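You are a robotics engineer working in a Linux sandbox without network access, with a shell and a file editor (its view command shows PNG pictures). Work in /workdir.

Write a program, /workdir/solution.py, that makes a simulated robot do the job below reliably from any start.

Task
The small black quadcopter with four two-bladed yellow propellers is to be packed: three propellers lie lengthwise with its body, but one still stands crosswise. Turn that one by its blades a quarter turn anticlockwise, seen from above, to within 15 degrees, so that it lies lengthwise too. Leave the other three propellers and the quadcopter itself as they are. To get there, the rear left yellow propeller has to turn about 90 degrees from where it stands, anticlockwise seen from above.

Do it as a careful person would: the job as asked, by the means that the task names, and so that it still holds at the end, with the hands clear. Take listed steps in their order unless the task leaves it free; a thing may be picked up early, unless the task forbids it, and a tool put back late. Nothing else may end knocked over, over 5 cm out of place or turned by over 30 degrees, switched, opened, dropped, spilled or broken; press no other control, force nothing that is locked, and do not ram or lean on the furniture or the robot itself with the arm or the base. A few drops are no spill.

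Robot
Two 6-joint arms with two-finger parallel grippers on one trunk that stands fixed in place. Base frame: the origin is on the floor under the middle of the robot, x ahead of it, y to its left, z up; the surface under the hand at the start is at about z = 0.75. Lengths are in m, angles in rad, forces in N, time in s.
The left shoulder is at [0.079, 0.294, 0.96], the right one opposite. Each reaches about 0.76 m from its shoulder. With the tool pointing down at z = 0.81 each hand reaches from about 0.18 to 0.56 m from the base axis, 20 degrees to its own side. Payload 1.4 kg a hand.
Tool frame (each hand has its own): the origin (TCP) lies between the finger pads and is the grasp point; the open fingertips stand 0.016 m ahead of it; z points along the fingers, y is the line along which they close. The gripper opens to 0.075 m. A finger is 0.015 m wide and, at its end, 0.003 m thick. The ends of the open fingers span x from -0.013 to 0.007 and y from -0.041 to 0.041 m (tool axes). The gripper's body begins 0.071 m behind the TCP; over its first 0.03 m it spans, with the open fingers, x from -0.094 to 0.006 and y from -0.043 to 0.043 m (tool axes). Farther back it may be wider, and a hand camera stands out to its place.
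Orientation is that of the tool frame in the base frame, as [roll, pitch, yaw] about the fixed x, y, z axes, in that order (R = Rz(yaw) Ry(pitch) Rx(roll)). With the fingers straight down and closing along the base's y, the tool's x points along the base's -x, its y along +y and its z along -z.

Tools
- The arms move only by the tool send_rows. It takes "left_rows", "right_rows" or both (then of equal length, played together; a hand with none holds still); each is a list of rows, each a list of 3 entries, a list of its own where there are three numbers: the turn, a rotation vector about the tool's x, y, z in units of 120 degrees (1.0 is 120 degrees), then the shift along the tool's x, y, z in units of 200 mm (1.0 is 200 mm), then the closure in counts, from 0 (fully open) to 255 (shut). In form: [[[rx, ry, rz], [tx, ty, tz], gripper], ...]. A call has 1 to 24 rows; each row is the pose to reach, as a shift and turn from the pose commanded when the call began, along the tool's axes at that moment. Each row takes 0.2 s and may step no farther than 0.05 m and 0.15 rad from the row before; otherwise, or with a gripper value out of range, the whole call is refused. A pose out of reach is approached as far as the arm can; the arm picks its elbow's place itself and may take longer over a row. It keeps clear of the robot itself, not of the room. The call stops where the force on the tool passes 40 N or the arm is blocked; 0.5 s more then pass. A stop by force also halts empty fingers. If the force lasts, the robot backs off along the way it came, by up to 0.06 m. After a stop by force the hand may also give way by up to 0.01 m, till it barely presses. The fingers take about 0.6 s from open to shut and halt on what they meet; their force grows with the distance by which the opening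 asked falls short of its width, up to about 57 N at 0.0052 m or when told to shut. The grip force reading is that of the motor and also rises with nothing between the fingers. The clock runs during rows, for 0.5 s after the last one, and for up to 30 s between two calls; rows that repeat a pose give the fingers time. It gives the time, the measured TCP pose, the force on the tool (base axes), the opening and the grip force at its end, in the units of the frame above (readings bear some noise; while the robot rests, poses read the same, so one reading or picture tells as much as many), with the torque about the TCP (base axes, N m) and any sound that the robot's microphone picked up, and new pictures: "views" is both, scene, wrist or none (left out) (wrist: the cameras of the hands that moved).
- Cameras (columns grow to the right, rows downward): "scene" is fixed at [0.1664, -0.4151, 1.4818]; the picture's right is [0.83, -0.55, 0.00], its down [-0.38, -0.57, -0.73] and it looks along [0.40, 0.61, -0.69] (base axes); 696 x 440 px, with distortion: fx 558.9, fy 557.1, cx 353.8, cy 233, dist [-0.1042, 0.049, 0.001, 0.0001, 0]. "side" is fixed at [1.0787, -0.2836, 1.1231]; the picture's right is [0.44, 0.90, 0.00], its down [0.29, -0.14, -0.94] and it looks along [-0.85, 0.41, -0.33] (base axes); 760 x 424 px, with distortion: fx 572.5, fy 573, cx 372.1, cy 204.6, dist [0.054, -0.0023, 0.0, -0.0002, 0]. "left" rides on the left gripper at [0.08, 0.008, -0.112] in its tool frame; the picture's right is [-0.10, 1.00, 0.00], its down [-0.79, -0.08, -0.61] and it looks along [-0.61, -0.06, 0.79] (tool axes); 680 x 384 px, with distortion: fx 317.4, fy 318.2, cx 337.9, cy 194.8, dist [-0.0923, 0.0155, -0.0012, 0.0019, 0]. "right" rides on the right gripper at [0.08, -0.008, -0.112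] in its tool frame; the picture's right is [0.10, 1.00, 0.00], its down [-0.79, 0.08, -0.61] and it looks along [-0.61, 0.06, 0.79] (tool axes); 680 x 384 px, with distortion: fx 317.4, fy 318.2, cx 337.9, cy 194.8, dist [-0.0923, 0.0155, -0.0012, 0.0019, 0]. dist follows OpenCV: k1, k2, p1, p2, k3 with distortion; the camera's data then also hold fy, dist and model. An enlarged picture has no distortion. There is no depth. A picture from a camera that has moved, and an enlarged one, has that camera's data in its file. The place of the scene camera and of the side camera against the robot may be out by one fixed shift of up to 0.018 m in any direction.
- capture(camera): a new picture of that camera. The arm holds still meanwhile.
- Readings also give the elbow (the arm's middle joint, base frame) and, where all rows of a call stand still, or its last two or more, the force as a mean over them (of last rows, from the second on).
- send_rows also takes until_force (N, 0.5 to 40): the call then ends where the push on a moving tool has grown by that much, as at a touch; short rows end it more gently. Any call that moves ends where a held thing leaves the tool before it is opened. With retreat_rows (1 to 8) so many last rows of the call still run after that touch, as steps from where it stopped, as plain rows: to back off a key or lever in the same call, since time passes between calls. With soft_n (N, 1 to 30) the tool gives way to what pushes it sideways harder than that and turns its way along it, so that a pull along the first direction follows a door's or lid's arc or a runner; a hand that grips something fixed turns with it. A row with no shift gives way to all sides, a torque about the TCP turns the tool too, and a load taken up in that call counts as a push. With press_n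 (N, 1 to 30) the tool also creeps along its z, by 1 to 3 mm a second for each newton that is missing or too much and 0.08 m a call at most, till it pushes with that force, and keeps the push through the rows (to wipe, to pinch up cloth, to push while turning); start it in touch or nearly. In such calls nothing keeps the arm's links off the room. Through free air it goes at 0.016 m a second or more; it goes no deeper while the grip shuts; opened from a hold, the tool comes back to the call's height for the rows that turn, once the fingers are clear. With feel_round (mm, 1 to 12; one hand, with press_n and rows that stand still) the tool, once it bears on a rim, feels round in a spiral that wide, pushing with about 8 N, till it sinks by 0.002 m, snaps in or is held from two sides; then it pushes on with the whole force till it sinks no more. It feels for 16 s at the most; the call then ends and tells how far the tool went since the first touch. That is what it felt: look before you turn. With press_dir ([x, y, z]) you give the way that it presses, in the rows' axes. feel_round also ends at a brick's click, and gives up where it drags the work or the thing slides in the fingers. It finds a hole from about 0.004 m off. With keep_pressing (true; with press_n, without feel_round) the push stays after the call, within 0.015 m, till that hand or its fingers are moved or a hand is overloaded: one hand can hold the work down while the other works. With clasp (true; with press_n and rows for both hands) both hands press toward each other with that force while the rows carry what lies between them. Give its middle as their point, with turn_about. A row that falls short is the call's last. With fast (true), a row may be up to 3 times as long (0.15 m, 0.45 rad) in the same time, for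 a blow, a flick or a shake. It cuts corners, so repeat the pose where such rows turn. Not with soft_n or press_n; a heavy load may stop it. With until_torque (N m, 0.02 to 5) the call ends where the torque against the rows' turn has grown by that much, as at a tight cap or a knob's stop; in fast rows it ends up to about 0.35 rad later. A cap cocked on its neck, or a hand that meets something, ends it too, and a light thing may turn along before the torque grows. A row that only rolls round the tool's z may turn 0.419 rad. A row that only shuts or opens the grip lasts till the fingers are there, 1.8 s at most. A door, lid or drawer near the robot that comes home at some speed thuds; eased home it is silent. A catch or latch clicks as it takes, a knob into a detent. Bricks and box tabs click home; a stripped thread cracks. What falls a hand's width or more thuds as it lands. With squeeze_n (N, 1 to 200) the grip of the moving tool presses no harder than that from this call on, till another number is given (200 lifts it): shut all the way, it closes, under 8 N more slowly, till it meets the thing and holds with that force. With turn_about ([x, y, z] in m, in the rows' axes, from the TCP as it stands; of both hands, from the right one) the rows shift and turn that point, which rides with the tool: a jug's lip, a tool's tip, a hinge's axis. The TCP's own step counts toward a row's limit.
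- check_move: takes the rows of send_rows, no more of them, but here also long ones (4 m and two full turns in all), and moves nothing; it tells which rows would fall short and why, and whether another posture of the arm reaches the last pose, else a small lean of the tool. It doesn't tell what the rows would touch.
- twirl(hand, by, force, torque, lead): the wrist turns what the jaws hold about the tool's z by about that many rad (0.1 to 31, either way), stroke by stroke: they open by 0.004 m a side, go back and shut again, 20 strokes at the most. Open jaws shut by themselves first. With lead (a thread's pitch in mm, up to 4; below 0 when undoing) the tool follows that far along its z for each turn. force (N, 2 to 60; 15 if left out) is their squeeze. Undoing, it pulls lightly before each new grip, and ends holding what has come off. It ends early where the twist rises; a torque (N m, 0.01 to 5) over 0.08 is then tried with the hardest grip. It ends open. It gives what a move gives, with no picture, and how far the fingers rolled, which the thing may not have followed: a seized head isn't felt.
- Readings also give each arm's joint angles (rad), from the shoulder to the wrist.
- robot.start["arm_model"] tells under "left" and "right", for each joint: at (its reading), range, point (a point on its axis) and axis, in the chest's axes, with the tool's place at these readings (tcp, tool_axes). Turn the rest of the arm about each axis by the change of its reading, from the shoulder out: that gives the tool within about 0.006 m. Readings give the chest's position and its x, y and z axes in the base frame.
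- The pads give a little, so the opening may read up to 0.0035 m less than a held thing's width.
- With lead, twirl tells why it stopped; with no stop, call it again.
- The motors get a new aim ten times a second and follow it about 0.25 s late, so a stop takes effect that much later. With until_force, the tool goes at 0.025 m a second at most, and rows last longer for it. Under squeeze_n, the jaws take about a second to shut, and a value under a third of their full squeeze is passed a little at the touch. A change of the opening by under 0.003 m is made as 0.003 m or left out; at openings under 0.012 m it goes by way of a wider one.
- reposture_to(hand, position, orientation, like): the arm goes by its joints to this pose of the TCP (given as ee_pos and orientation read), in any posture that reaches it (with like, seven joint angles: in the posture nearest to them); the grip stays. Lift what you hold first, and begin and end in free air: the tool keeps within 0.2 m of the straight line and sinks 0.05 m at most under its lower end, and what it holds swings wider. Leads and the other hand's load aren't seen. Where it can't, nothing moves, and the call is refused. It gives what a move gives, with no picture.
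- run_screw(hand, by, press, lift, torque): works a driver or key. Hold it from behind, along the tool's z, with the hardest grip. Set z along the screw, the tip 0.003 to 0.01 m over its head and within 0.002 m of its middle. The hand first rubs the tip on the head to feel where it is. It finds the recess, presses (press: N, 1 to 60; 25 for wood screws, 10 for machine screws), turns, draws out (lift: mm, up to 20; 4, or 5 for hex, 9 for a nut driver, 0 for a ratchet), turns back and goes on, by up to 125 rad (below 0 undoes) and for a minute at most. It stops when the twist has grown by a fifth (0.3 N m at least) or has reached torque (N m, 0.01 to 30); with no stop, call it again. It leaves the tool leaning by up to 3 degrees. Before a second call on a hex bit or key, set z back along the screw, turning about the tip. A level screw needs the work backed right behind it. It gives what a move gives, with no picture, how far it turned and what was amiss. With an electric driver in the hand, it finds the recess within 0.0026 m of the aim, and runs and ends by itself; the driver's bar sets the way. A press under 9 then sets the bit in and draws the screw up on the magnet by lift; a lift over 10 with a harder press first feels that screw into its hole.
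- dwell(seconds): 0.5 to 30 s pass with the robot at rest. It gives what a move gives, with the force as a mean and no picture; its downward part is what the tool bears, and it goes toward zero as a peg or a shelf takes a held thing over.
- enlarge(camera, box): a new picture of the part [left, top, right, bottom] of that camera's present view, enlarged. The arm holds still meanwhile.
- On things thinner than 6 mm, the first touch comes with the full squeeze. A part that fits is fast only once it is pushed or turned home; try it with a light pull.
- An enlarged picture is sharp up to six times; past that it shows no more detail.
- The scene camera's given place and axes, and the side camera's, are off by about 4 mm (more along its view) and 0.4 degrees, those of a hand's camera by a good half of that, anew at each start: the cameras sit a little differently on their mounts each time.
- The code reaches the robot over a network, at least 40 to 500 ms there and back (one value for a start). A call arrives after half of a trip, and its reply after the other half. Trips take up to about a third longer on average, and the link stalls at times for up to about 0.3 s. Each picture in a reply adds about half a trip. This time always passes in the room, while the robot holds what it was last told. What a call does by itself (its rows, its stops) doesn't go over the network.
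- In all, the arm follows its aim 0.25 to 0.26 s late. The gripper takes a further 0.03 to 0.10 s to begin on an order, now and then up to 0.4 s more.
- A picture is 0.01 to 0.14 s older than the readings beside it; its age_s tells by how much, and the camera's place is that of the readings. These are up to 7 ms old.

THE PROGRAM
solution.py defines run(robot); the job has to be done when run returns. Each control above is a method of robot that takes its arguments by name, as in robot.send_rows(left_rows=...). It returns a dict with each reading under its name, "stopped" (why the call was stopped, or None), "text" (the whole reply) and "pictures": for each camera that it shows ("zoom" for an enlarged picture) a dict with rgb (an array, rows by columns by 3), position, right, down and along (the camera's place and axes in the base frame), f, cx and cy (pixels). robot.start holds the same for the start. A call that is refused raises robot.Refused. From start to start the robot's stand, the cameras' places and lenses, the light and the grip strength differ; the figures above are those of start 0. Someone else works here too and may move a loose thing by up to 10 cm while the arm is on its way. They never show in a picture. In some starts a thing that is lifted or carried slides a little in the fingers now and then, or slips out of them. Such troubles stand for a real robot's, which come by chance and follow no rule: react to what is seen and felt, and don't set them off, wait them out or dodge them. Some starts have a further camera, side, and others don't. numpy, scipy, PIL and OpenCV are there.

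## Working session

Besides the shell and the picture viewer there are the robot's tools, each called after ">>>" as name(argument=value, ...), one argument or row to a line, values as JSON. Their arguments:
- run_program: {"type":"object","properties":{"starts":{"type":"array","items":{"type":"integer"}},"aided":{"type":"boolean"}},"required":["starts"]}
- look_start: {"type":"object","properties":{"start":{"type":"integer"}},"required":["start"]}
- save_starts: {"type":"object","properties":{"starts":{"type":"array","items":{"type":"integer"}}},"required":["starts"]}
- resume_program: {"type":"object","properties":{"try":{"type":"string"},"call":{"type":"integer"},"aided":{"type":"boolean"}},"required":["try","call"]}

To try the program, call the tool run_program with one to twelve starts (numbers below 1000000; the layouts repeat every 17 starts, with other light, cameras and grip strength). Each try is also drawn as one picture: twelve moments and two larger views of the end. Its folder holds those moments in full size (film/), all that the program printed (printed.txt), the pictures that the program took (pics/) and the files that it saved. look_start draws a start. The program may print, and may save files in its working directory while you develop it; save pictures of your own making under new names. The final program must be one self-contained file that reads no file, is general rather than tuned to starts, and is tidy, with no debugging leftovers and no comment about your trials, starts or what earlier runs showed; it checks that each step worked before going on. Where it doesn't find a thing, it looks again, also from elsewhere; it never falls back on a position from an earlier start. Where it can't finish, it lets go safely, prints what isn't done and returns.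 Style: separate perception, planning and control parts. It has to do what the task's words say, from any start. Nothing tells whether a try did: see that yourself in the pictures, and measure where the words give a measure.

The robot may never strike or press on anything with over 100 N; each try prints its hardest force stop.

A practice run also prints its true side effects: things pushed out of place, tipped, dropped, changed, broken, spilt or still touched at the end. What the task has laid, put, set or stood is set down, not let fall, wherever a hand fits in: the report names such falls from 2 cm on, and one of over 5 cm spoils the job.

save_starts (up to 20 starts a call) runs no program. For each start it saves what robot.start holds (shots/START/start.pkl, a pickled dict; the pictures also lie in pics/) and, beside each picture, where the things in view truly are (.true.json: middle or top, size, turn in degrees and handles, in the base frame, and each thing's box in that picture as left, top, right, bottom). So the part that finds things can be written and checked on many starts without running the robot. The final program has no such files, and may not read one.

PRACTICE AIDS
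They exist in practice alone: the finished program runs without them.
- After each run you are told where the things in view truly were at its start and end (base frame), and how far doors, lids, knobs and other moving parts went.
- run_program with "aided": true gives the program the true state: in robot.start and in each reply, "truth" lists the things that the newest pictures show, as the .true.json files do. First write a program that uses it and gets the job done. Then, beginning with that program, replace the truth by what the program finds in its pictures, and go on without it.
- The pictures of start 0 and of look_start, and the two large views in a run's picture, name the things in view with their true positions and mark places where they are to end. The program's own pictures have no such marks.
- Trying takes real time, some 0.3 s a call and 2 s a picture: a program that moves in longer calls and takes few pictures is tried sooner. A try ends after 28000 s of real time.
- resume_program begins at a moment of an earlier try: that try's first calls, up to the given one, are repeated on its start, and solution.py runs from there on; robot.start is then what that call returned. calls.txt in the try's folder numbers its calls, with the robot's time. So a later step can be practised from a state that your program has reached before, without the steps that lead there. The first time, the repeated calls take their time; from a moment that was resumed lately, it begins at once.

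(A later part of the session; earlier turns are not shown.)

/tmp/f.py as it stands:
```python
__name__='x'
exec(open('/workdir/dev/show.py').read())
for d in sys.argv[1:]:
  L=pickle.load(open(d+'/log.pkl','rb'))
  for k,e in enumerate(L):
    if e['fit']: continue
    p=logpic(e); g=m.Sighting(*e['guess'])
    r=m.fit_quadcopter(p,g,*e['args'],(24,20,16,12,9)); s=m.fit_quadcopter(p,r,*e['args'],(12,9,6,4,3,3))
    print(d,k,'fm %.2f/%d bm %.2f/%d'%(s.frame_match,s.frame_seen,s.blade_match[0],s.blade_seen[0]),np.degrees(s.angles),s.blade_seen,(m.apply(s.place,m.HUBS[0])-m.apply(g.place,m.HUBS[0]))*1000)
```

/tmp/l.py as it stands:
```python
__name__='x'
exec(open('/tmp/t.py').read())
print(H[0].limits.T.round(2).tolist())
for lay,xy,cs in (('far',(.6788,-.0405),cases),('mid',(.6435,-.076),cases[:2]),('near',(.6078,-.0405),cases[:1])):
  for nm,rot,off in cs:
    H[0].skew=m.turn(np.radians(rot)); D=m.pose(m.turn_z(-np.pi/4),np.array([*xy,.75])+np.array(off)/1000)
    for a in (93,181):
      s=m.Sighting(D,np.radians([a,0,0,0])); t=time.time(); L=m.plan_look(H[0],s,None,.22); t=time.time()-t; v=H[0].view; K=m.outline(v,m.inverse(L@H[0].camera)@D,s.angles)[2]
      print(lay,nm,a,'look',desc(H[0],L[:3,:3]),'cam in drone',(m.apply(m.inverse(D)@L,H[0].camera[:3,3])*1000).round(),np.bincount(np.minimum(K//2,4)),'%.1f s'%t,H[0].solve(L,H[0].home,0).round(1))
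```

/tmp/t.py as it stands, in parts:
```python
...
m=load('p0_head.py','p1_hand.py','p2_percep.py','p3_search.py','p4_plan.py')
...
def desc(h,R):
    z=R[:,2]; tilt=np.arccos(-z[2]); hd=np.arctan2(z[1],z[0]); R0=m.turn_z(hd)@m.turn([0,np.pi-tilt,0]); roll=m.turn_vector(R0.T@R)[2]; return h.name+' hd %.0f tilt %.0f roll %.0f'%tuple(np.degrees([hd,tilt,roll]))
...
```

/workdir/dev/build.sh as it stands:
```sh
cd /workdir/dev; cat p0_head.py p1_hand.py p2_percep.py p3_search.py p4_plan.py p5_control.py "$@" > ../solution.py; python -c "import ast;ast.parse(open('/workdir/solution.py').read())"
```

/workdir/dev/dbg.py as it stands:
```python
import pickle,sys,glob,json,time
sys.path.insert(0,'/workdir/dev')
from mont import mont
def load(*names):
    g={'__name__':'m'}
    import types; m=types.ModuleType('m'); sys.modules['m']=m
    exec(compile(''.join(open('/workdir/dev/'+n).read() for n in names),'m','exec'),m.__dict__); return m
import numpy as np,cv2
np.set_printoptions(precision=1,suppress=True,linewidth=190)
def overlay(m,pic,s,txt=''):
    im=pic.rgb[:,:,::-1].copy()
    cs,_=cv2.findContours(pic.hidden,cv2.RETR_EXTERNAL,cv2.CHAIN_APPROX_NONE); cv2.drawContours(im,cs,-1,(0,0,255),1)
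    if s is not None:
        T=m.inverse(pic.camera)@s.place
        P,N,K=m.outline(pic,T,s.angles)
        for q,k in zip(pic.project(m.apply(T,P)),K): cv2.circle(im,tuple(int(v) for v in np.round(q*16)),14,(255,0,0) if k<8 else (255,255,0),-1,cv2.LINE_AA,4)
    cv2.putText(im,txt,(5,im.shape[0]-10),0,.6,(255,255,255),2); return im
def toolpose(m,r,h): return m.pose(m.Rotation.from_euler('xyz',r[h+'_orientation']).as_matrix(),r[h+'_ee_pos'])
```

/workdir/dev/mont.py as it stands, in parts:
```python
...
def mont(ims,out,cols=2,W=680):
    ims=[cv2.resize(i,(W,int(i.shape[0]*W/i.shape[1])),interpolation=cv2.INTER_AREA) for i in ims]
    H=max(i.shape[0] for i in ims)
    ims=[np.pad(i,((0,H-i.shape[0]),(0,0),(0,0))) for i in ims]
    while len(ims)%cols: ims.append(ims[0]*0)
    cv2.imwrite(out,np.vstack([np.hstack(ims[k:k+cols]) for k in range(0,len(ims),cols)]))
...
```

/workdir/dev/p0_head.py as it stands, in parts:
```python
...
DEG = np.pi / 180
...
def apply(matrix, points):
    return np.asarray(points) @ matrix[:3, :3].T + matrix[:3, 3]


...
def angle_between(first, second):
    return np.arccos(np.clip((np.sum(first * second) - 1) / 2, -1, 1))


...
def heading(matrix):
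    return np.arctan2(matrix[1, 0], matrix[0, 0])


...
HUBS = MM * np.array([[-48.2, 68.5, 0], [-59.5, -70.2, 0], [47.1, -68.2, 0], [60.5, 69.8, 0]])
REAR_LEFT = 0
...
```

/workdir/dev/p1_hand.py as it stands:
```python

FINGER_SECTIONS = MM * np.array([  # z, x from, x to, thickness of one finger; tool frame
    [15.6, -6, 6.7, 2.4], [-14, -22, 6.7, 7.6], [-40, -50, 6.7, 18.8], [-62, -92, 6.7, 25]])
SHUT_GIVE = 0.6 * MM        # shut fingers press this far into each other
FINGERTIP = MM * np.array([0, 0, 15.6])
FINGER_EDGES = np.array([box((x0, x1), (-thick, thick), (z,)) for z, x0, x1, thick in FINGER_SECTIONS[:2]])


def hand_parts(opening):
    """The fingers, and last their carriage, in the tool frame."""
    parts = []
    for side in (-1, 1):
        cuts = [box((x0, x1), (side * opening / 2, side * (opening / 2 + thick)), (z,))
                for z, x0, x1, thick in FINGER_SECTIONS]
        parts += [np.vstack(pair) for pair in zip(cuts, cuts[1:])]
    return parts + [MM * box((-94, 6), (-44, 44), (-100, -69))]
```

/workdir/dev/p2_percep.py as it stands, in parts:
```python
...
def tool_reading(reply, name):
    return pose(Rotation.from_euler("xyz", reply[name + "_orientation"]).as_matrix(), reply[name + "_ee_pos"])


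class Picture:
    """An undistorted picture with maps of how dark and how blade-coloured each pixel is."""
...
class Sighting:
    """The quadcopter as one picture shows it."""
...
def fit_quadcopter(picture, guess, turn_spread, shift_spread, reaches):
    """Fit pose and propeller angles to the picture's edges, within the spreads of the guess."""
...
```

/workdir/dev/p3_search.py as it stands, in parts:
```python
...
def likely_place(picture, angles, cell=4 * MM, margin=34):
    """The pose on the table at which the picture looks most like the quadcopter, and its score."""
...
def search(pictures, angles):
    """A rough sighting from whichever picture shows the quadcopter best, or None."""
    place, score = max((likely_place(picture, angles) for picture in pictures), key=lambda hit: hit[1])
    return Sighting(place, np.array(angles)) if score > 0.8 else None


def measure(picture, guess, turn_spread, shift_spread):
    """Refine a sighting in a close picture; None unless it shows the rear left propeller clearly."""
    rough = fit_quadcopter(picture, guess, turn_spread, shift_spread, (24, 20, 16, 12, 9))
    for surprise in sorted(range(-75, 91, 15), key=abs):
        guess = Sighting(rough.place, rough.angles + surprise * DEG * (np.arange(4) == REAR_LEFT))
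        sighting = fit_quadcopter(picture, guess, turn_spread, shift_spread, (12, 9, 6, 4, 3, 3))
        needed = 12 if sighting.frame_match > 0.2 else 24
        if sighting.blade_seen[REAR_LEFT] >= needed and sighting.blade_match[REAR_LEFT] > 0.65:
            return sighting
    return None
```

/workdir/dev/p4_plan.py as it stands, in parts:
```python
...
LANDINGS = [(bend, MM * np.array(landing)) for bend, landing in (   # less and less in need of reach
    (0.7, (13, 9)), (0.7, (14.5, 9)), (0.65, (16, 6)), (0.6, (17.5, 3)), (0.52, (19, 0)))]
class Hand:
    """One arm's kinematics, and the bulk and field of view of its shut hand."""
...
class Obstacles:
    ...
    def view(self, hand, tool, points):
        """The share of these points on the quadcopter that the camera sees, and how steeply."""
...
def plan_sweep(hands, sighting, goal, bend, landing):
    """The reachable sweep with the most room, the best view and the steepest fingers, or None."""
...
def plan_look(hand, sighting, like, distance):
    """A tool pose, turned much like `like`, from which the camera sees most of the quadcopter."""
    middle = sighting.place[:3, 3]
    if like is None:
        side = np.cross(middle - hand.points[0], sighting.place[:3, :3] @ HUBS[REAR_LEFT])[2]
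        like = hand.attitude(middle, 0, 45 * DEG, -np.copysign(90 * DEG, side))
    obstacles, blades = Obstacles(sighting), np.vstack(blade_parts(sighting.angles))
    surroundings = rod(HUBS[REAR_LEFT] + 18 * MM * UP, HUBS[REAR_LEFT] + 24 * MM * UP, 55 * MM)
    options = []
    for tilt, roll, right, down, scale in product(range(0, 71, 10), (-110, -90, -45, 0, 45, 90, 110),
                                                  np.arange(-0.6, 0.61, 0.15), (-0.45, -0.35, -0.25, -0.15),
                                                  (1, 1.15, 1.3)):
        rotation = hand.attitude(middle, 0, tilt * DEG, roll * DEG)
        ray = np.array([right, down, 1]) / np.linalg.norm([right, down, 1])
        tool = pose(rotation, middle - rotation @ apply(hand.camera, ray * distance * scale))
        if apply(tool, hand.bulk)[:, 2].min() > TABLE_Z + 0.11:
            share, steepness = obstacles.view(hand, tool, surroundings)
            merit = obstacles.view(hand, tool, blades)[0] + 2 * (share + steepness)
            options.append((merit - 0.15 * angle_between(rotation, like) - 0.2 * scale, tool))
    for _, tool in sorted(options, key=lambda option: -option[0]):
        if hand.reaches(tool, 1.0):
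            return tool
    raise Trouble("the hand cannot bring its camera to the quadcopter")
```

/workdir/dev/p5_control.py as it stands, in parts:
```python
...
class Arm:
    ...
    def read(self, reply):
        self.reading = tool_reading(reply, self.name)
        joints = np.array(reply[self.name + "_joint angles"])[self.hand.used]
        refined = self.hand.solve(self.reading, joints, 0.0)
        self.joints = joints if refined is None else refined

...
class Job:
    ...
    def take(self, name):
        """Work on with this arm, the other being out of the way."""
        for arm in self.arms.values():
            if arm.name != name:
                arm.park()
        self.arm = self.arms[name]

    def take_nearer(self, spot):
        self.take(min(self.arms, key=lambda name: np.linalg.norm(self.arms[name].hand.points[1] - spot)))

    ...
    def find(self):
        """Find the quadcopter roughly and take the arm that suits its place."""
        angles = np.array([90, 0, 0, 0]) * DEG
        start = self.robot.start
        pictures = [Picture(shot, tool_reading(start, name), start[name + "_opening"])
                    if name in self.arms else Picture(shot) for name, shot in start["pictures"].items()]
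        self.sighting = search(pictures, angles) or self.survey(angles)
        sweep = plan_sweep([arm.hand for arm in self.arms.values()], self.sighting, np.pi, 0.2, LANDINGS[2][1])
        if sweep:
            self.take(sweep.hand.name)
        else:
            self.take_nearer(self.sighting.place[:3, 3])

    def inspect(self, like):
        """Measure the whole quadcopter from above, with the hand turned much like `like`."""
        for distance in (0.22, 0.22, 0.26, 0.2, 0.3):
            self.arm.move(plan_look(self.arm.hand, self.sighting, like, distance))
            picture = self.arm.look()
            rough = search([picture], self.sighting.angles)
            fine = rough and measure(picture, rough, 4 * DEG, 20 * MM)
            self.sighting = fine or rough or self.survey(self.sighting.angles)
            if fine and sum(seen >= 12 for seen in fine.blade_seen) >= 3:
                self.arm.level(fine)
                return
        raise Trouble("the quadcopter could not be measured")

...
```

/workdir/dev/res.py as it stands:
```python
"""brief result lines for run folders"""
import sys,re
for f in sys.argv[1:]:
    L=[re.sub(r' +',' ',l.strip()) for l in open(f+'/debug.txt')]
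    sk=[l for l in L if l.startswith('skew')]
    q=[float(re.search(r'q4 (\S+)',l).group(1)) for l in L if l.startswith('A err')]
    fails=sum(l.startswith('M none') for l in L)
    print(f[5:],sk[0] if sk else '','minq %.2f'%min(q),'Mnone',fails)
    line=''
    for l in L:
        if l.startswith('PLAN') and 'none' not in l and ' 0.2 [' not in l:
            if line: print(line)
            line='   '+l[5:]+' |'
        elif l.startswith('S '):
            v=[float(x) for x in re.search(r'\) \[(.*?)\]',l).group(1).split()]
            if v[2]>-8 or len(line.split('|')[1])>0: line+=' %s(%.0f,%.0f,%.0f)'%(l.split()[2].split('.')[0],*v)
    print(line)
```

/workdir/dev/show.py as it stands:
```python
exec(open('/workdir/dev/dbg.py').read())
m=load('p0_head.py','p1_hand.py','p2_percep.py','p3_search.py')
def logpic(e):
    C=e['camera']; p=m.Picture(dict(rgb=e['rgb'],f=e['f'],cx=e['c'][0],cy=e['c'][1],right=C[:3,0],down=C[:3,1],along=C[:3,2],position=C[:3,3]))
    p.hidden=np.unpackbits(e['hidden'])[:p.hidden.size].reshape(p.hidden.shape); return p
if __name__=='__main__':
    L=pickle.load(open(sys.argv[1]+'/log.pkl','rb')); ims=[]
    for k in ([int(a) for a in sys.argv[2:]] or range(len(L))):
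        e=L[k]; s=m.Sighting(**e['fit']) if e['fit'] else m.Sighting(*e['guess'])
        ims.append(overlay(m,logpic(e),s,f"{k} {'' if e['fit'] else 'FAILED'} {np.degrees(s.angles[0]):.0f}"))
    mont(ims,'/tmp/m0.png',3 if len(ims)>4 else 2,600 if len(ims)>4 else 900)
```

```bash
cd /workdir; python - <<'E'
p='/workdir/dev/p4_plan.py'; s=open(p).read()
s=s.replace("merit = obstacles.view(hand, tool, blades)[0] + 2 * (share + steepness)","merit = obstacles.view(hand, tool, blades)[0] + share + steepness")
s=s.replace("merit - 0.15 * angle_between(rotation, like) - 0.2 * scale","merit - 0.08 * angle_between(rotation, like) - 0.1 * scale")
open(p,'w').write(s)
p='/workdir/dev/p3_search.py'; s=open(p).read()
s=s.replace("needed = 12 if","needed = 10 if")
open(p,'w').write(s)
p='/workdir/dev/p5_control.py'; s=open(p).read()
a=s.index("        sweep = plan_sweep([arm.hand for arm"); b=s.index("    def inspect(")
s=s[:a]+'''        hands = [arm.hand for arm in self.arms.values()]
        sweep = plan_sweep(hands, self.sighting, 135 * DEG, 0.2, LANDINGS[-1][1])
        if sweep:
            self.take(sweep.hand.name)
        else:
            self.take_nearer(apply(self.sighting.place, HUBS[REAR_LEFT]))

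'''+s[b:]
open(p,'w').write(s)
E
python /tmp/l.py | awk 'NR%2==0'
cat > /tmp/r.py <<'E'
__name__='x'
exec(open('/tmp/t.py').read())
for n in range(17):
    st=pickle.load(open(f'shots/{n}/start.pkl','rb')); H=[m.Hand(st,h) for h in('left','right')]
    pics=[m.Picture(s,m.tool_reading(st,k),st[k+'_opening']) if k in('left','right') else m.Picture(s) for k,s in st['pictures'].items()]
    s=m.search(pics,np.radians([90,0,0,0]))
    if s is None: print(n,'none'); continue
    sw=m.plan_sweep(H,s,np.radians(135),.2,m.LANDINGS[-1][1])
    print(n,len(pics),(s.place[:3,3]*1000).round(),round(np.degrees(m.heading(s.place))),sw and desc(sw.hand,sw.rotation),flush=True)
E
python /tmp/r.py
```

```text
far nom 93 look left hd -29 tilt 60 roll -110 cam in drone [-93. -90. 255.] [ 33  36  23  39 298] 1.3 s [ 0.4  0.9  1.2 -0.   1.5  1.9]
far 6 93 look left hd -29 tilt 60 roll -110 cam in drone [-92. -90. 255.] [ 34  36  22  39 300] 1.2 s [ 0.4  1.   1.1 -0.   1.5  1.9]
far B+ 93 look left hd -29 tilt 60 roll -90 cam in drone [-117. -155.  210.] [ 21  70  23  34 263] 1.2 s [ 0.5  0.9  1.3 -0.1  1.6  1.6]
mid nom 93 look left hd -33 tilt 50 roll -110 cam in drone [-78. -92. 259.] [ 30  53  23  40 305] 1.2 s [0.5 0.9 1.1 0.3 1.5 1.9]
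mid 6 93 look left hd -33 tilt 60 roll -110 cam in drone [-98. -84. 255.] [ 35  37  20  38 302] 1.0 s [ 0.5  0.9  1.2 -0.1  1.5  1.9]
near nom 93 look left hd -32 tilt 50 roll -90 cam in drone [ -46. -148.  240.] [ 25  43  62  41 314] 1.0 s [0.6 0.9 1.1 0.3 1.6 1.6]
0 4 [672. -50. 750.] -45 left hd -23 tilt 48 roll -70
1 4 [624. -26. 750.] -45 left hd -23 tilt 34 roll -70
2 4 [628. -86. 720.] -45 left hd -28 tilt 40 roll -70
3 4 [684. -42. 750.] -45 left hd -22 tilt 50 roll -70
4 4 [608. -42. 720.] -45 left hd -25 tilt 30 roll -70
5 4 [636. -82. 720.] -45 left hd -27 tilt 42 roll -70
6 4 [680. -42. 720.] -45 left hd -22 tilt 48 roll -80
7 4 [624. -34. 750.] -45 left hd -24 tilt 34 roll -70
8 4 [632. -62. 750.] -45 left hd -25 tilt 40 roll -70
9 4 [688. -34. 750.] -45 left hd -9 tilt 48 roll -80
10 4 [608. -54. 720.] -45 left hd -26 tilt 32 roll -70
11 4 [640. -74. 720.] -45 left hd -26 tilt 42 roll -70
12 4 [636. -74. 750.] -45 left hd -26 tilt 42 roll -70
13 4 [636. -82. 720.] -45 left hd -27 tilt 42 roll -70
14 4 [640. -74. 720.] -45 left hd -26 tilt 42 roll -70
15 4 [656. -66. 750.] -45 left hd -13 tilt 42 roll -70
16 4 [644. -98. 720.] -45 left hd -16 tilt 42 roll -70
```

```bash
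cd /workdir; sh dev/build.sh p9_debug.py; cat > /tmp/r2.py <<'E'
__name__='x'
exec(open('/tmp/t.py').read())
for n in range(17):
    st=pickle.load(open(f'shots/{n}/start.pkl','rb'))
    out=[]
    for k,s in st['pictures'].items():
        p=m.Picture(s,m.tool_reading(st,k),st[k+'_opening']) if k in('left','right') else m.Picture(s)
        P,sc=m.likely_place(p,np.radians([90,0,0,0])); out.append('%s %.2f %d,%d,%d'%(k,sc,*(P[:2,3]*1000),np.degrees(m.heading(P))))
    print(n,' | '.join(out),flush=True)
E
python /tmp/r2.py
```

```text
0 scene 1.54 672,-49,-45 | right 1.24 680,-57,-45 | left 0.50 892,-433,34 | side 1.02 700,-49,-45
1 scene 1.51 624,-25,-45 | right 1.12 596,-45,-45 | left 0.47 596,-361,175 | side 1.10 616,-45,-45
2 scene 1.36 628,-85,-45 | right 1.10 652,-81,-45 | left 0.62 756,-449,169 | side 0.90 624,-49,-45
3 scene 1.59 684,-41,-45 | right 0.91 700,-33,-50 | left 0.48 748,-289,100 | side 1.45 712,-33,-45
4 scene 1.45 608,-41,-45 | right 1.21 596,-29,-45 | left 0.51 572,-33,-50 | side 1.39 616,-13,-45
5 scene 1.45 636,-81,-45 | right 1.20 628,-89,-50 | left 0.58 716,-77,-50 | side 1.04 632,-61,-45
6 scene 1.48 680,-41,-45 | right 1.11 708,-57,-50 | left 0.57 952,-561,-55 | side 1.27 700,-37,-45
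7 scene 0.84 600,-37,-45 | right 1.12 596,-41,-45 | left 0.53 696,-409,-25 | side 1.27 624,-33,-45
8 scene 1.22 636,-81,-45 | right 1.28 632,-61,-45 | left 0.40 732,-313,-104 | side 1.28 656,-53,-45
9 scene 1.54 688,-33,-45 | right 0.93 712,-45,-45 | left 0.49 812,-545,-135 | side 1.05 668,-17,-45
10 scene 1.33 604,-45,-45 | right 1.46 608,-53,-45 | left 0.44 560,-277,115 | side 1.44 616,-29,-45
11 scene 1.46 640,-73,-45 | right 1.45 640,-61,-45 | left 0.42 660,-433,164 | side 1.14 640,-61,-45
12 scene 1.29 664,-73,-45 | right 1.38 636,-73,-45 | left 0.54 728,-437,-20 | side 1.03 648,-85,-45
13 scene 1.52 636,-81,-45 | right 1.02 656,-57,-50 | left 0.67 496,-329,-55 | side 1.24 660,-69,-45
14 scene 1.34 640,-73,-45 | right 1.29 632,-77,-50 | left 0.47 808,-497,-135 | side 1.19 680,-109,-45
15 scene 1.60 656,-65,-45 | right 1.52 644,-69,-45 | left 0.58 652,-381,-30 | side 0.89 628,-69,-45
16 scene 1.24 636,-77,-45 | right 1.25 644,-97,-45 | left 0.44 812,-477,34 | side 1.18 648,-89,-45
```

>>> run_program(
  starts=[108,105,110,113,114,115],
)

```text
start 108: the program ran to its end; ended at 103 s after 40 calls; force stops 0; side effects: none; picture: runs/013_start108/film.png
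truly, at the start (base frame, m): rear left yellow propeller middle [0.694, 0.043, 0.767], turned to 0.0 degrees (shut 0.0, open 360.0); sponge middle [0.29, -0.262, 0.766]; cleaning dish middle [0.184, -0.368, 0.763], turned 135.0 degrees; rear right yellow propeller middle [0.587, -0.048, 0.767], turned to 31.0 degrees (shut 0.0, open 360.0)
truly, at the end (base frame, m): rear left yellow propeller middle [0.692, 0.042, 0.767], turned to 93.2 degrees (shut 0.0, open 360.0); sponge middle [0.29, -0.262, 0.766]; cleaning dish middle [0.184, -0.368, 0.763], turned 135.0 degrees; front right bare motor middle [0.55, -0.386, 0.771], turned to -0.0 degrees (shut 0.0, open 360.0); front left bare motor middle [0.475, -0.534, 0.771], turned to 0.0 degrees (shut 0.0, open 360.0); pliers middle [0.101, -0.496, 0.758], turned -145.0 degrees; bare quadcopter middle [0.585, -0.497, 0.78], turned 153.0 degrees; toothbrush middle [0.035, -0.431, 0.758], turned -130.0 degrees; rear right yellow propeller middle [0.587, -0.049, 0.767], turned to 31.0 degrees (shut 0.0, open 360.0); front right yellow propeller middle [0.664, -0.122, 0.767], turned to 357.0 degrees (shut 0.0, open 360.0); rear right bare motor middle [0.684, -0.454, 0.771], turned to -0.0 degrees (shut 0.0, open 360.0)
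truly, parts that move: rear left yellow propeller turns from 0 (shut) to 360 (open) degrees: 0 at the start, 0 to 93.2 on the way, 93.2 at the end; rear right yellow propeller turns from 0 (shut) to 360 (open) degrees: 31 at the start, 31 to 31 on the way, 31 at the end; front right bare motor turns from 0 (shut) to 360 (open) degrees: -0 at the start, -0 to -0 on the way, -0 at the end; front left bare motor turns from 0 (shut) to 360 (open) degrees: 0 at the start, 0 to 0 on the way, 0 at the end; front right yellow propeller turns from 0 (shut) to 360 (open) degrees: 357 at the start, 357 to 357 on the way, 357 at the end; rear right bare motor turns from 0 (shut) to 360 (open) degrees: -0 at the start, -0 to -0 on the way, -0 at the end; front left yellow propeller turns from 0 (shut) to 360 (open) degrees: 335 at the start, 335 to 335 on the way, 335 at the end; third head strap link turns from -60 (shut) to 60 (open) degrees: -0 at the start, -0 to -0 on the way, -0 at the end
The rear left propeller lies lengthwise; it has turned by 93 degrees.

start 105: the program ran to its end; ended at 108 s after 42 calls; force stops 0; side effects: none; picture: runs/013_start105/film.png
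truly, at the start (base frame, m): rear left yellow propeller middle [0.694, 0.043, 0.767], turned to 0.0 degrees (shut 0.0, open 360.0); sponge middle [0.29, -0.262, 0.766]; cleaning dish middle [0.184, -0.368, 0.763], turned 135.0 degrees; rear right yellow propeller middle [0.587, -0.048, 0.767], turned to 31.0 degrees (shut 0.0, open 360.0); front right bare motor middle [0.55, -0.386, 0.771], turned to -0.0 degrees (shut 0.0, open 360.0); front right yellow propeller middle [0.664, -0.122, 0.767], turned to 357.0 degrees (shut 0.0, open 360.0); small quadcopter middle [0.668, -0.03, 0.78], turned 135.0 degrees; toothbrush middle [0.035, -0.431, 0.758], turned -130.0 degrees; pliers middle [0.101, -0.496, 0.758], turned -145.0 degrees
truly, at the end (base frame, m): rear left yellow propeller middle [0.693, 0.043, 0.767], turned to 87.5 degrees (shut 0.0, open 360.0); sponge middle [0.29, -0.262, 0.766]; cleaning dish middle [0.184, -0.368, 0.763], turned 135.0 degrees; front right bare motor middle [0.55, -0.386, 0.771], turned to -0.0 degrees (shut 0.0, open 360.0); front left bare motor middle [0.475, -0.534, 0.771], turned to 0.0 degrees (shut 0.0, open 360.0); bare quadcopter middle [0.585, -0.497, 0.78], turned 153.0 degrees; pliers middle [0.101, -0.496, 0.758], turned -145.0 degrees; toothbrush middle [0.035, -0.431, 0.758], turned -130.0 degrees; rear right yellow propeller middle [0.587, -0.048, 0.767], turned to 31.0 degrees (shut 0.0, open 360.0); front right yellow propeller middle [0.664, -0.122, 0.767], turned to 357.0 degrees (shut 0.0, open 360.0); rear right bare motor middle [0.684, -0.454, 0.771], turned to -0.0 degrees (shut 0.0, open 360.0); second head strap link middle [0.717, -0.319, 0.762], turned to -0.0 degrees (shut -60.0, open 60.0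); first head strap link middle [0.725, -0.348, 0.762], turned to -0.0 degrees (shut -60.0, open 60.0); third head strap link middle [0.729, -0.289, 0.762], turned to -0.0 degrees (shut -60.0, open 60.0); rear left bare motor middle [0.608, -0.602, 0.771], turned to 0.0 degrees (shut 0.0, open 360.0); spiral cable wrap middle [0.747, -0.325, 0.756], turned 67.0 degrees
truly, parts that move: rear left yellow propeller turns from 0 (shut) to 360 (open) degrees: 0 at the start, 0 to 87.5 on the way, 87.5 at the end; rear right yellow propeller turns from 0 (shut) to 360 (open) degrees: 31 at the start, 31 to 31 on the way, 31 at the end; front right bare motor turns from 0 (shut) to 360 (open) degrees: -0 at the start, -0 to -0 on the way, -0 at the end; front right yellow propeller turns from 0 (shut) to 360 (open) degrees: 357 at the start, 357 to 357 on the way, 357 at the end; front left bare motor turns from 0 (shut) to 360 (open) degrees: 0 at the start, 0 to 0 on the way, 0 at the end; rear right bare motor turns from 0 (shut) to 360 (open) degrees: -0 at the start, -0 to -0 on the way, -0 at the end; second head strap link turns from -60 (shut) to 60 (open) degrees: -0 at the start, -0 to -0 on the way, -0 at the end; first head strap link turns from -60 (shut) to 60 (open) degrees: -0 at the start, -0 to -0 on the way, -0 at the end
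The rear left propeller lies lengthwise; it has turned by 88 degrees.

start 110: the program ran to its end; ended at 215 s after 86 calls; force stops 0; side effects: none; picture: runs/013_start110/film.png
truly, at the start (base frame, m): rear left yellow propeller middle [0.659, 0.007, 0.767], turned to 0.0 degrees (shut 0.0, open 360.0); sponge middle [0.255, -0.297, 0.766]; rear right yellow propeller middle [0.552, -0.084, 0.767], turned to 31.0 degrees (shut 0.0, open 360.0); front right yellow propeller middle [0.629, -0.157, 0.767], turned to 357.0 degrees (shut 0.0, open 360.0); cleaning dish middle [0.148, -0.403, 0.763], turned 135.0 degrees; small quadcopter middle [0.632, -0.065, 0.78], turned 135.0 degrees; front right bare motor middle [0.515, -0.421, 0.771], turned to -0.0 degrees (shut 0.0, open 360.0)
truly, at the end (base frame, m): rear left yellow propeller middle [0.659, 0.007, 0.767], turned to 0.7 degrees (shut 0.0, open 360.0); sponge middle [0.255, -0.297, 0.766]; front right bare motor middle [0.515, -0.421, 0.771], turned to -0.0 degrees (shut 0.0, open 360.0); cleaning dish middle [0.148, -0.403, 0.763], turned 135.0 degrees; front left bare motor middle [0.439, -0.57, 0.771], turned to 0.0 degrees (shut 0.0, open 360.0); rear right yellow propeller middle [0.552, -0.084, 0.767], turned to 31.0 degrees (shut 0.0, open 360.0); bare quadcopter middle [0.55, -0.533, 0.78], turned 153.0 degrees; front right yellow propeller middle [0.629, -0.157, 0.767], turned to 357.0 degrees (shut 0.0, open 360.0); second head strap link middle [0.682, -0.354, 0.762], turned to -0.0 degrees (shut -60.0, open 60.0); third head strap link middle [0.693, -0.325, 0.762], turned to -0.0 degrees (shut -60.0, open 60.0); first head strap link middle [0.689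, -0.384, 0.762], turned to -0.0 degrees (shut -60.0, open 60.0); rear right bare motor middle [0.648, -0.489, 0.771], turned to -0.0 degrees (shut 0.0, open 360.0); spiral cable wrap middle [0.712, -0.361, 0.756], turned 67.0 degrees; small quadcopter middle [0.632, -0.065, 0.78], turned 135.0 degrees; fourth head strap link middle [0.727, -0.321, 0.762], turned to -0.0 degrees (shut -60.0, open 60.0); pliers middle [0.066, -0.532, 0.758], turned -145.0 degrees
truly, parts that move: rear left yellow propeller turns from 0 (shut) to 360 (open) degrees: 0 at the start, 0 to 0.7 on the way, 0.7 at the end; rear right yellow propeller turns from 0 (shut) to 360 (open) degrees: 31 at the start, 31 to 31 on the way, 31 at the end; front right yellow propeller turns from 0 (shut) to 360 (open) degrees: 357 at the start, 357 to 357 on the way, 357 at the end; front right bare motor turns from 0 (shut) to 360 (open) degrees: -0 at the start, -0 to -0 on the way, -0 at the end; front left bare motor turns from 0 (shut) to 360 (open) degrees: 0 at the start, 0 to 0 on the way, 0 at the end; second head strap link turns from -60 (shut) to 60 (open) degrees: -0 at the start, -0 to -0 on the way, -0 at the end; third head strap link turns from -60 (shut) to 60 (open) degrees: -0 at the start, -0 to -0 on the way, -0 at the end; first head strap link turns from -60 (shut) to 60 (open) degrees: -0 at the start, -0 to -0 on the way, -0 at the end
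Looking again: the propeller is not where it was expected
Looking again: the propeller is not where it was expected
Looking again: the propeller is not where it was expected
Looking again: the propeller is not where it was expected
Looking again: the propeller is not where it was expected
Looking again: the propeller is not where it was expected
Looking again: the propeller is not where it was expected
Looking again: the propeller is not where it was expected
Not done: the rear left propeller is not seen to lie lengthwise: it did not follow the fingers all the way

start 113: the program ran to its end; ended at 113 s after 40 calls; force stops 0; side effects: none; picture: runs/013_start113/film.png
truly, at the start (base frame, m): rear left yellow propeller middle [0.659, 0.007, 0.767], turned to 0.0 degrees (shut 0.0, open 360.0); sponge middle [0.255, -0.297, 0.766]; rear right yellow propeller middle [0.552, -0.084, 0.767], turned to 31.0 degrees (shut 0.0, open 360.0); cleaning dish middle [0.148, -0.403, 0.763], turned 135.0 degrees; front right yellow propeller middle [0.629, -0.157, 0.767], turned to 357.0 degrees (shut 0.0, open 360.0); small quadcopter middle [0.632, -0.065, 0.78], turned 135.0 degrees; front right bare motor middle [0.515, -0.421, 0.771], turned to -0.0 degrees (shut 0.0, open 360.0)
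truly, at the end (base frame, m): rear left yellow propeller middle [0.658, 0.008, 0.767], turned to 85.7 degrees (shut 0.0, open 360.0); sponge middle [0.255, -0.297, 0.766]; front right bare motor middle [0.515, -0.421, 0.771], turned to -0.0 degrees (shut 0.0, open 360.0); cleaning dish middle [0.148, -0.403, 0.763], turned 135.0 degrees; front left bare motor middle [0.439, -0.57, 0.771], turned to 0.0 degrees (shut 0.0, open 360.0); rear right yellow propeller middle [0.552, -0.084, 0.767], turned to 31.0 degrees (shut 0.0, open 360.0); bare quadcopter middle [0.55, -0.533, 0.78], turned 153.0 degrees; front right yellow propeller middle [0.629, -0.157, 0.767], turned to 357.0 degrees (shut 0.0, open 360.0); second head strap link middle [0.682, -0.354, 0.762], turned to -0.0 degrees (shut -60.0, open 60.0); third head strap link middle [0.693, -0.325, 0.762], turned to -0.0 degrees (shut -60.0, open 60.0); rear right bare motor middle [0.648, -0.489, 0.771], turned to -0.0 degrees (shut 0.0, open 360.0); first head strap link middle [0.689, -0.384, 0.762], turned to -0.0 degrees (shut -60.0, open 60.0); pliers middle [0.066, -0.532, 0.758], turned -145.0 degrees; small quadcopter middle [0.632, -0.065, 0.78], turned 135.0 degrees; spiral cable wrap middle [0.712, -0.361, 0.756], turned 67.0 degrees; fourth head strap link middle [0.727, -0.321, 0.762], turned to -0.0 degrees (shut -60.0, open 60.0)
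truly, parts that move: rear left yellow propeller turns from 0 (shut) to 360 (open) degrees: 0 at the start, 0 to 85.7 on the way, 85.7 at the end; rear right yellow propeller turns from 0 (shut) to 360 (open) degrees: 31 at the start, 31 to 31 on the way, 31 at the end; front right yellow propeller turns from 0 (shut) to 360 (open) degrees: 357 at the start, 357 to 357 on the way, 357 at the end; front right bare motor turns from 0 (shut) to 360 (open) degrees: -0 at the start, -0 to -0 on the way, -0 at the end; front left bare motor turns from 0 (shut) to 360 (open) degrees: 0 at the start, 0 to 0 on the way, 0 at the end; second head strap link turns from -60 (shut) to 60 (open) degrees: -0 at the start, -0 to -0 on the way, -0 at the end; third head strap link turns from -60 (shut) to 60 (open) degrees: -0 at the start, -0 to -0 on the way, -0 at the end; rear right bare motor turns from 0 (shut) to 360 (open) degrees: -0 at the start, -0 to -0 on the way, -0 at the end
The rear left propeller lies lengthwise; it has turned by 86 degrees.

start 114: the program ran to its end; ended at 112 s after 53 calls; force stops 0; side effects: none; picture: runs/013_start114/film.png
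truly, at the start (base frame, m): rear left yellow propeller middle [0.659, 0.007, 0.767], turned to 0.0 degrees (shut 0.0, open 360.0); sponge middle [0.255, -0.297, 0.766]; rear right yellow propeller middle [0.552, -0.084, 0.767], turned to 31.0 degrees (shut 0.0, open 360.0); front right yellow propeller middle [0.629, -0.157, 0.767], turned to 357.0 degrees (shut 0.0, open 360.0); small quadcopter middle [0.632, -0.065, 0.78], turned 135.0 degrees; cleaning dish middle [0.148, -0.403, 0.763], turned 135.0 degrees; front right bare motor middle [0.515, -0.421, 0.771], turned to -0.0 degrees (shut 0.0, open 360.0)
truly, at the end (base frame, m): rear left yellow propeller middle [0.658, 0.008, 0.767], turned to 88.0 degrees (shut 0.0, open 360.0); sponge middle [0.255, -0.297, 0.766]; front right bare motor middle [0.515, -0.421, 0.771], turned to -0.0 degrees (shut 0.0, open 360.0); cleaning dish middle [0.148, -0.403, 0.763], turned 135.0 degrees; front left bare motor middle [0.439, -0.57, 0.771], turned to 0.0 degrees (shut 0.0, open 360.0); rear right yellow propeller middle [0.552, -0.084, 0.767], turned to 31.0 degrees (shut 0.0, open 360.0); bare quadcopter middle [0.55, -0.533, 0.78], turned 153.0 degrees; front right yellow propeller middle [0.629, -0.157, 0.767], turned to 357.0 degrees (shut 0.0, open 360.0); second head strap link middle [0.682, -0.354, 0.762], turned to -0.0 degrees (shut -60.0, open 60.0); third head strap link middle [0.693, -0.325, 0.762], turned to -0.0 degrees (shut -60.0, open 60.0); first head strap link middle [0.689, -0.384, 0.762], turned to -0.0 degrees (shut -60.0, open 60.0); rear right bare motor middle [0.648, -0.489, 0.771], turned to -0.0 degrees (shut 0.0, open 360.0); spiral cable wrap middle [0.712, -0.361, 0.756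], turned 67.0 degrees; small quadcopter middle [0.632, -0.065, 0.78], turned 135.0 degrees; fourth head strap link middle [0.727, -0.321, 0.762], turned to -0.0 degrees (shut -60.0, open 60.0); fifth head strap link middle [0.756, -0.342, 0.762], turned to -0.0 degrees (shut -60.0, open 60.0)
truly, parts that move: rear left yellow propeller turns from 0 (shut) to 360 (open) degrees: 0 at the start, 0 to 88 on the way, 88 at the end; rear right yellow propeller turns from 0 (shut) to 360 (open) degrees: 31 at the start, 31 to 31 on the way, 31 at the end; front right yellow propeller turns from 0 (shut) to 360 (open) degrees: 357 at the start, 357 to 357 on the way, 357 at the end; front right bare motor turns from 0 (shut) to 360 (open) degrees: -0 at the start, -0 to -0 on the way, -0 at the end; front left bare motor turns from 0 (shut) to 360 (open) degrees: 0 at the start, 0 to 0 on the way, 0 at the end; second head strap link turns from -60 (shut) to 60 (open) degrees: -0 at the start, -0 to -0 on the way, -0 at the end; third head strap link turns from -60 (shut) to 60 (open) degrees: -0 at the start, -0 to -0 on the way, -0 at the end; first head strap link turns from -60 (shut) to 60 (open) degrees: -0 at the start, -0 to -0 on the way, -0 at the end
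Looking again: the propeller is not where it was expected
The rear left propeller lies lengthwise; it has turned by 89 degrees.

start 115: the program ran to its end; ended at 109 s after 51 calls; force stops 0; side effects: none; picture: runs/013_start115/film.png
truly, at the start (base frame, m): rear left yellow propeller middle [0.659, 0.007, 0.767], turned to 0.0 degrees (shut 0.0, open 360.0); sponge middle [0.255, -0.297, 0.766]; rear right yellow propeller middle [0.552, -0.084, 0.767], turned to 31.0 degrees (shut 0.0, open 360.0); front right yellow propeller middle [0.629, -0.157, 0.767], turned to 357.0 degrees (shut 0.0, open 360.0); small quadcopter middle [0.632, -0.065, 0.78], turned 135.0 degrees; cleaning dish middle [0.148, -0.403, 0.763], turned 135.0 degrees; front right bare motor middle [0.515, -0.421, 0.771], turned to -0.0 degrees (shut 0.0, open 360.0)
truly, at the end (base frame, m): rear left yellow propeller middle [0.658, 0.008, 0.767], turned to 88.1 degrees (shut 0.0, open 360.0); sponge middle [0.255, -0.297, 0.766]; front right bare motor middle [0.515, -0.421, 0.771], turned to -0.0 degrees (shut 0.0, open 360.0); cleaning dish middle [0.148, -0.403, 0.763], turned 135.0 degrees; front left bare motor middle [0.439, -0.57, 0.771], turned to 0.0 degrees (shut 0.0, open 360.0); rear right yellow propeller middle [0.552, -0.084, 0.767], turned to 31.0 degrees (shut 0.0, open 360.0); bare quadcopter middle [0.55, -0.533, 0.78], turned 153.0 degrees; front right yellow propeller middle [0.629, -0.157, 0.767], turned to 357.0 degrees (shut 0.0, open 360.0); second head strap link middle [0.682, -0.354, 0.762], turned to -0.0 degrees (shut -60.0, open 60.0); third head strap link middle [0.693, -0.325, 0.762], turned to -0.0 degrees (shut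 -60.0, open 60.0); first head strap link middle [0.689, -0.384, 0.762], turned to -0.0 degrees (shut -60.0, open 60.0); rear right bare motor middle [0.648, -0.489, 0.771], turned to -0.0 degrees (shut 0.0, open 360.0); spiral cable wrap middle [0.712, -0.361, 0.756], turned 67.0 degrees; small quadcopter middle [0.632, -0.065, 0.78], turned 135.0 degrees; fourth head strap link middle [0.727, -0.321, 0.762], turned to -0.0 degrees (shut -60.0, open 60.0); pliers middle [0.066, -0.532, 0.758], turned -145.0 degrees
truly, parts that move: rear left yellow propeller turns from 0 (shut) to 360 (open) degrees: 0 at the start, 0 to 88.1 on the way, 88.1 at the end; rear right yellow propeller turns from 0 (shut) to 360 (open) degrees: 31 at the start, 31 to 31 on the way, 31 at the end; front right yellow propeller turns from 0 (shut) to 360 (open) degrees: 357 at the start, 357 to 357 on the way, 357 at the end; front right bare motor turns from 0 (shut) to 360 (open) degrees: -0 at the start, -0 to -0 on the way, -0 at the end; front left bare motor turns from 0 (shut) to 360 (open) degrees: 0 at the start, 0 to 0 on the way, 0 at the end; second head strap link turns from -60 (shut) to 60 (open) degrees: -0 at the start, -0 to -0 on the way, -0 at the end; third head strap link turns from -60 (shut) to 60 (open) degrees: -0 at the start, -0 to -0 on the way, -0 at the end; first head strap link turns from -60 (shut) to 60 (open) degrees: -0 at the start, -0 to -0 on the way, -0 at the end
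Looking again: the propeller is not where it was expected
The rear left propeller lies lengthwise; it has turned by 89 degrees.
```

```bash
cd /workdir; python dev/res.py runs/013_* | cut -c1-200; python /tmp/f.py runs/013_*; cat > /tmp/sf.py <<'E'
__name__='x'
exec(open('/workdir/dev/show.py').read())
ims=[]
for a in sys.argv[1:]:
  d,ks=a.split(':'); L=pickle.load(open(d+'/log.pkl','rb'))
  for k in map(int,ks.split(',')):
    e=L[k]; p=logpic(e); g=m.Sighting(*e['guess'])
    r=m.fit_quadcopter(p,g,*e['args'],(24,20,16,12,9)); s=m.fit_quadcopter(p,r,*e['args'],(12,9,6,4,3,3))
    ims.append(overlay(m,p,s,f"{d[-4:]} {k} {'' if e['fit'] else 'FAILED'} {np.degrees(s.angles[0]):.0f} bm {s.blade_match[0]:.2f}/{s.blade_seen[0]}"))
mont(ims,'/tmp/m0.png',2,800)
E
```

```text
013_start105 skew [-4.5 1.3 0. ] hub [697. 32. 744.] minq 0.69 Mnone 1
   left [-10.8 52. -80. 0. ] to 137 0.6 [17.5 3. ] slope 29 | 93(-1,3,1) 104(-1,2,1) 120(1,1,0) 131(2,-0,-0) 136(0,-0,0)
   left [ -22.8 46. -104. 0. ] to 181 0.7 [13. 9.] slope 36 | 137(0,12,-3) 140(-1,-1,-1) 157(-0,-0,-0) 178(1,3,2)
013_start108 skew [-3.9 0.2 0. ] hub [701. 37. 741.] minq 0.55 Mnone 0
   left [-10.3 52. -80. 0. ] to 137 0.6 [17.5 3. ] slope 29 | 93(-2,4,-2) 102(1,2,1) 119(3,3,1) 133(3,2,1) 139(3,2,1)
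   left [ -22.6 44. -104. 0. ] to 181 0.7 [13. 9.] slope 39 | 138(-1,7,-7) 138(-1,12,-3) 140(-1,-1,-3) 157(-0,-1,-2) 183(1,3,3)
013_start110 skew [-0.8 -2.3 0. ] hub [666. 6. 741.] minq 0.67 Mnone 8
   left [ -1.9 54. -80. 0. ] to 137 0.7 [13. 9.] slope 27 |
   left [ -1.8 54. -80. 0. ] to 137 0.7 [13. 9.] slope 27 |
   left [ -2. 54. -80. 0.] to 137 0.7 [14.5 9. ] slope 27 |
   left [ -2. 54. -80. 0.] to 137 0.7 [14.5 9. ] slope 27 | 94(0,12,-7)
   left [ -2. 54. -80. 0.] to 137 0.7 [14.5 9. ] slope 27 |
   left [ -2. 54. -80. 0.] to 137 0.7 [14.5 9. ] slope 27 | 95(-1,8,-7)
   left [ -1.9 54. -80. 0. ] to 137 0.7 [14.5 9. ] slope 27 |
   left [ -1.9 54. -80. 0. ] to 137 0.7 [13. 9.] slope 27 |
013_start113 skew [-1.5 -1.4 0. ] hub [666. 6. 743.] minq 0.71 Mnone 0
   left [-25.9 52. -90. 0. ] to 137 0.65 [16. 6.] slope 25 | 93(-1,6,1) 104(1,4,2) 118(2,4,2) 131(1,3,2) 136(1,3,2)
   left [ -26.1 40. -104. 0. ] to 181 0.7 [13. 9.] slope 42 | 134(-1,10,-2) 141(-1,-2,-2) 161(-0,1,0) 179(0,4,3)
013_start114 skew [2. 2. 0.] hub [660. 3. 758.] minq 0.81 Mnone 1
   left [ -2.4 50. -80. 0. ] to 137 0.7 [13. 9.] slope 31 |
   left [-26.6 50. -90. 0. ] to 137 0.7 [13. 9.] slope 27 | 93(-1,9,-1) 100(3,6,2) 113(4,4,2) 130(4,3,2) 137(2,3,2)
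   left [ -26.6 38. -104. 0. ] to 181 0.7 [13. 9.] slope 45 | 135(-3,10,-1) 140(-1,1,1) 161(-1,1,1) 177(1,3,1) 181(1,3,-0)
013_start115 skew [-1.1 -0.6 0. ] hub [663. 2. 745.] minq 0.67 Mnone 1
   left [ -2.3 52. -80. 0. ] to 137 0.7 [13. 9.] slope 29 |
   left [ -2.3 50. -80. 0. ] to 137 0.7 [13. 9.] slope 31 | 94(-1,7,2) 101(1,3,1) 115(4,2,0) 129(2,1,0) 135(1,-1,-0)
   left [ -26.3 40. -104. 0. ] to 181 0.7 [13. 9.] slope 43 | 134(-1,7,-5) 134(-0,12,-3) 136(-2,1,2) 161(1,1,0) 178(1,2,1)
runs/013_start105 0 fm 0.56/150 bm 1.00/7 [92.7 -2.  -0.2  1.5] (7, 68, 25, 28) [ 7.5 -0.2 -0.5]
runs/013_start110 3 fm 0.17/32 bm 0.61/19 [93.2 -2.3  0.1 -1.5] (19, 0, 0, 22) [ 0.1 -0.6 -2. ]
runs/013_start110 7 fm 0.32/53 bm 0.64/50 [94.2 -2.  -0.5 -0.7] (50, 0, 0, 27) [-0.7 -0.1  0.1]
runs/013_start110 12 fm 0.22/46 bm 0.56/15 [95.  -1.  -0.8 -0.1] (15, 0, 0, 21) [-0.3 -2.4 -1.1]
runs/013_start110 18 fm 0.19/42 bm 0.67/4 [101.5  -1.1  -0.8  -4.2] (4, 0, 0, 24) [ 1.5  0.9 -1.2]
runs/013_start110 23 fm 0.27/53 bm 0.62/16 [94.9 -1.  -0.8 -0.8] (16, 0, 0, 21) [-1.7 -2.6  0.7]
runs/013_start110 28 fm 0.32/67 bm 0.41/20 [95.4 -1.  -0.8 -0.2] (20, 0, 0, 23) [ 2.2  1.9 -1.9]
runs/013_start110 32 fm 0.30/55 bm 0.59/42 [96.7 -1.1 -0.7 -1.3] (42, 0, 0, 18) [-0.6 -0.5  0.4]
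runs/013_start110 36 fm 0.34/47 bm 0.59/49 [95.7 -1.  -1.  -0.5] (49, 0, 0, 12) [-1.5 -2.   2.4]
runs/013_start114 4 fm 0.36/53 bm 0.49/37 [95.3 -2.1 -0.1  0.5] (37, 0, 0, 17) [-1.3 -1.3  1.4]
runs/013_start115 4 fm 0.32/54 bm 0.65/48 [94.2 -2.2 -0.3 -0.2] (48, 0, 0, 30) [ 0.  -0.9  0.3]
```

```bash
cd /workdir; python /tmp/sf.py runs/013_start110:2,3,7,18 runs/013_start114:4 runs/013_start105:0
```

```text
(no output)
```

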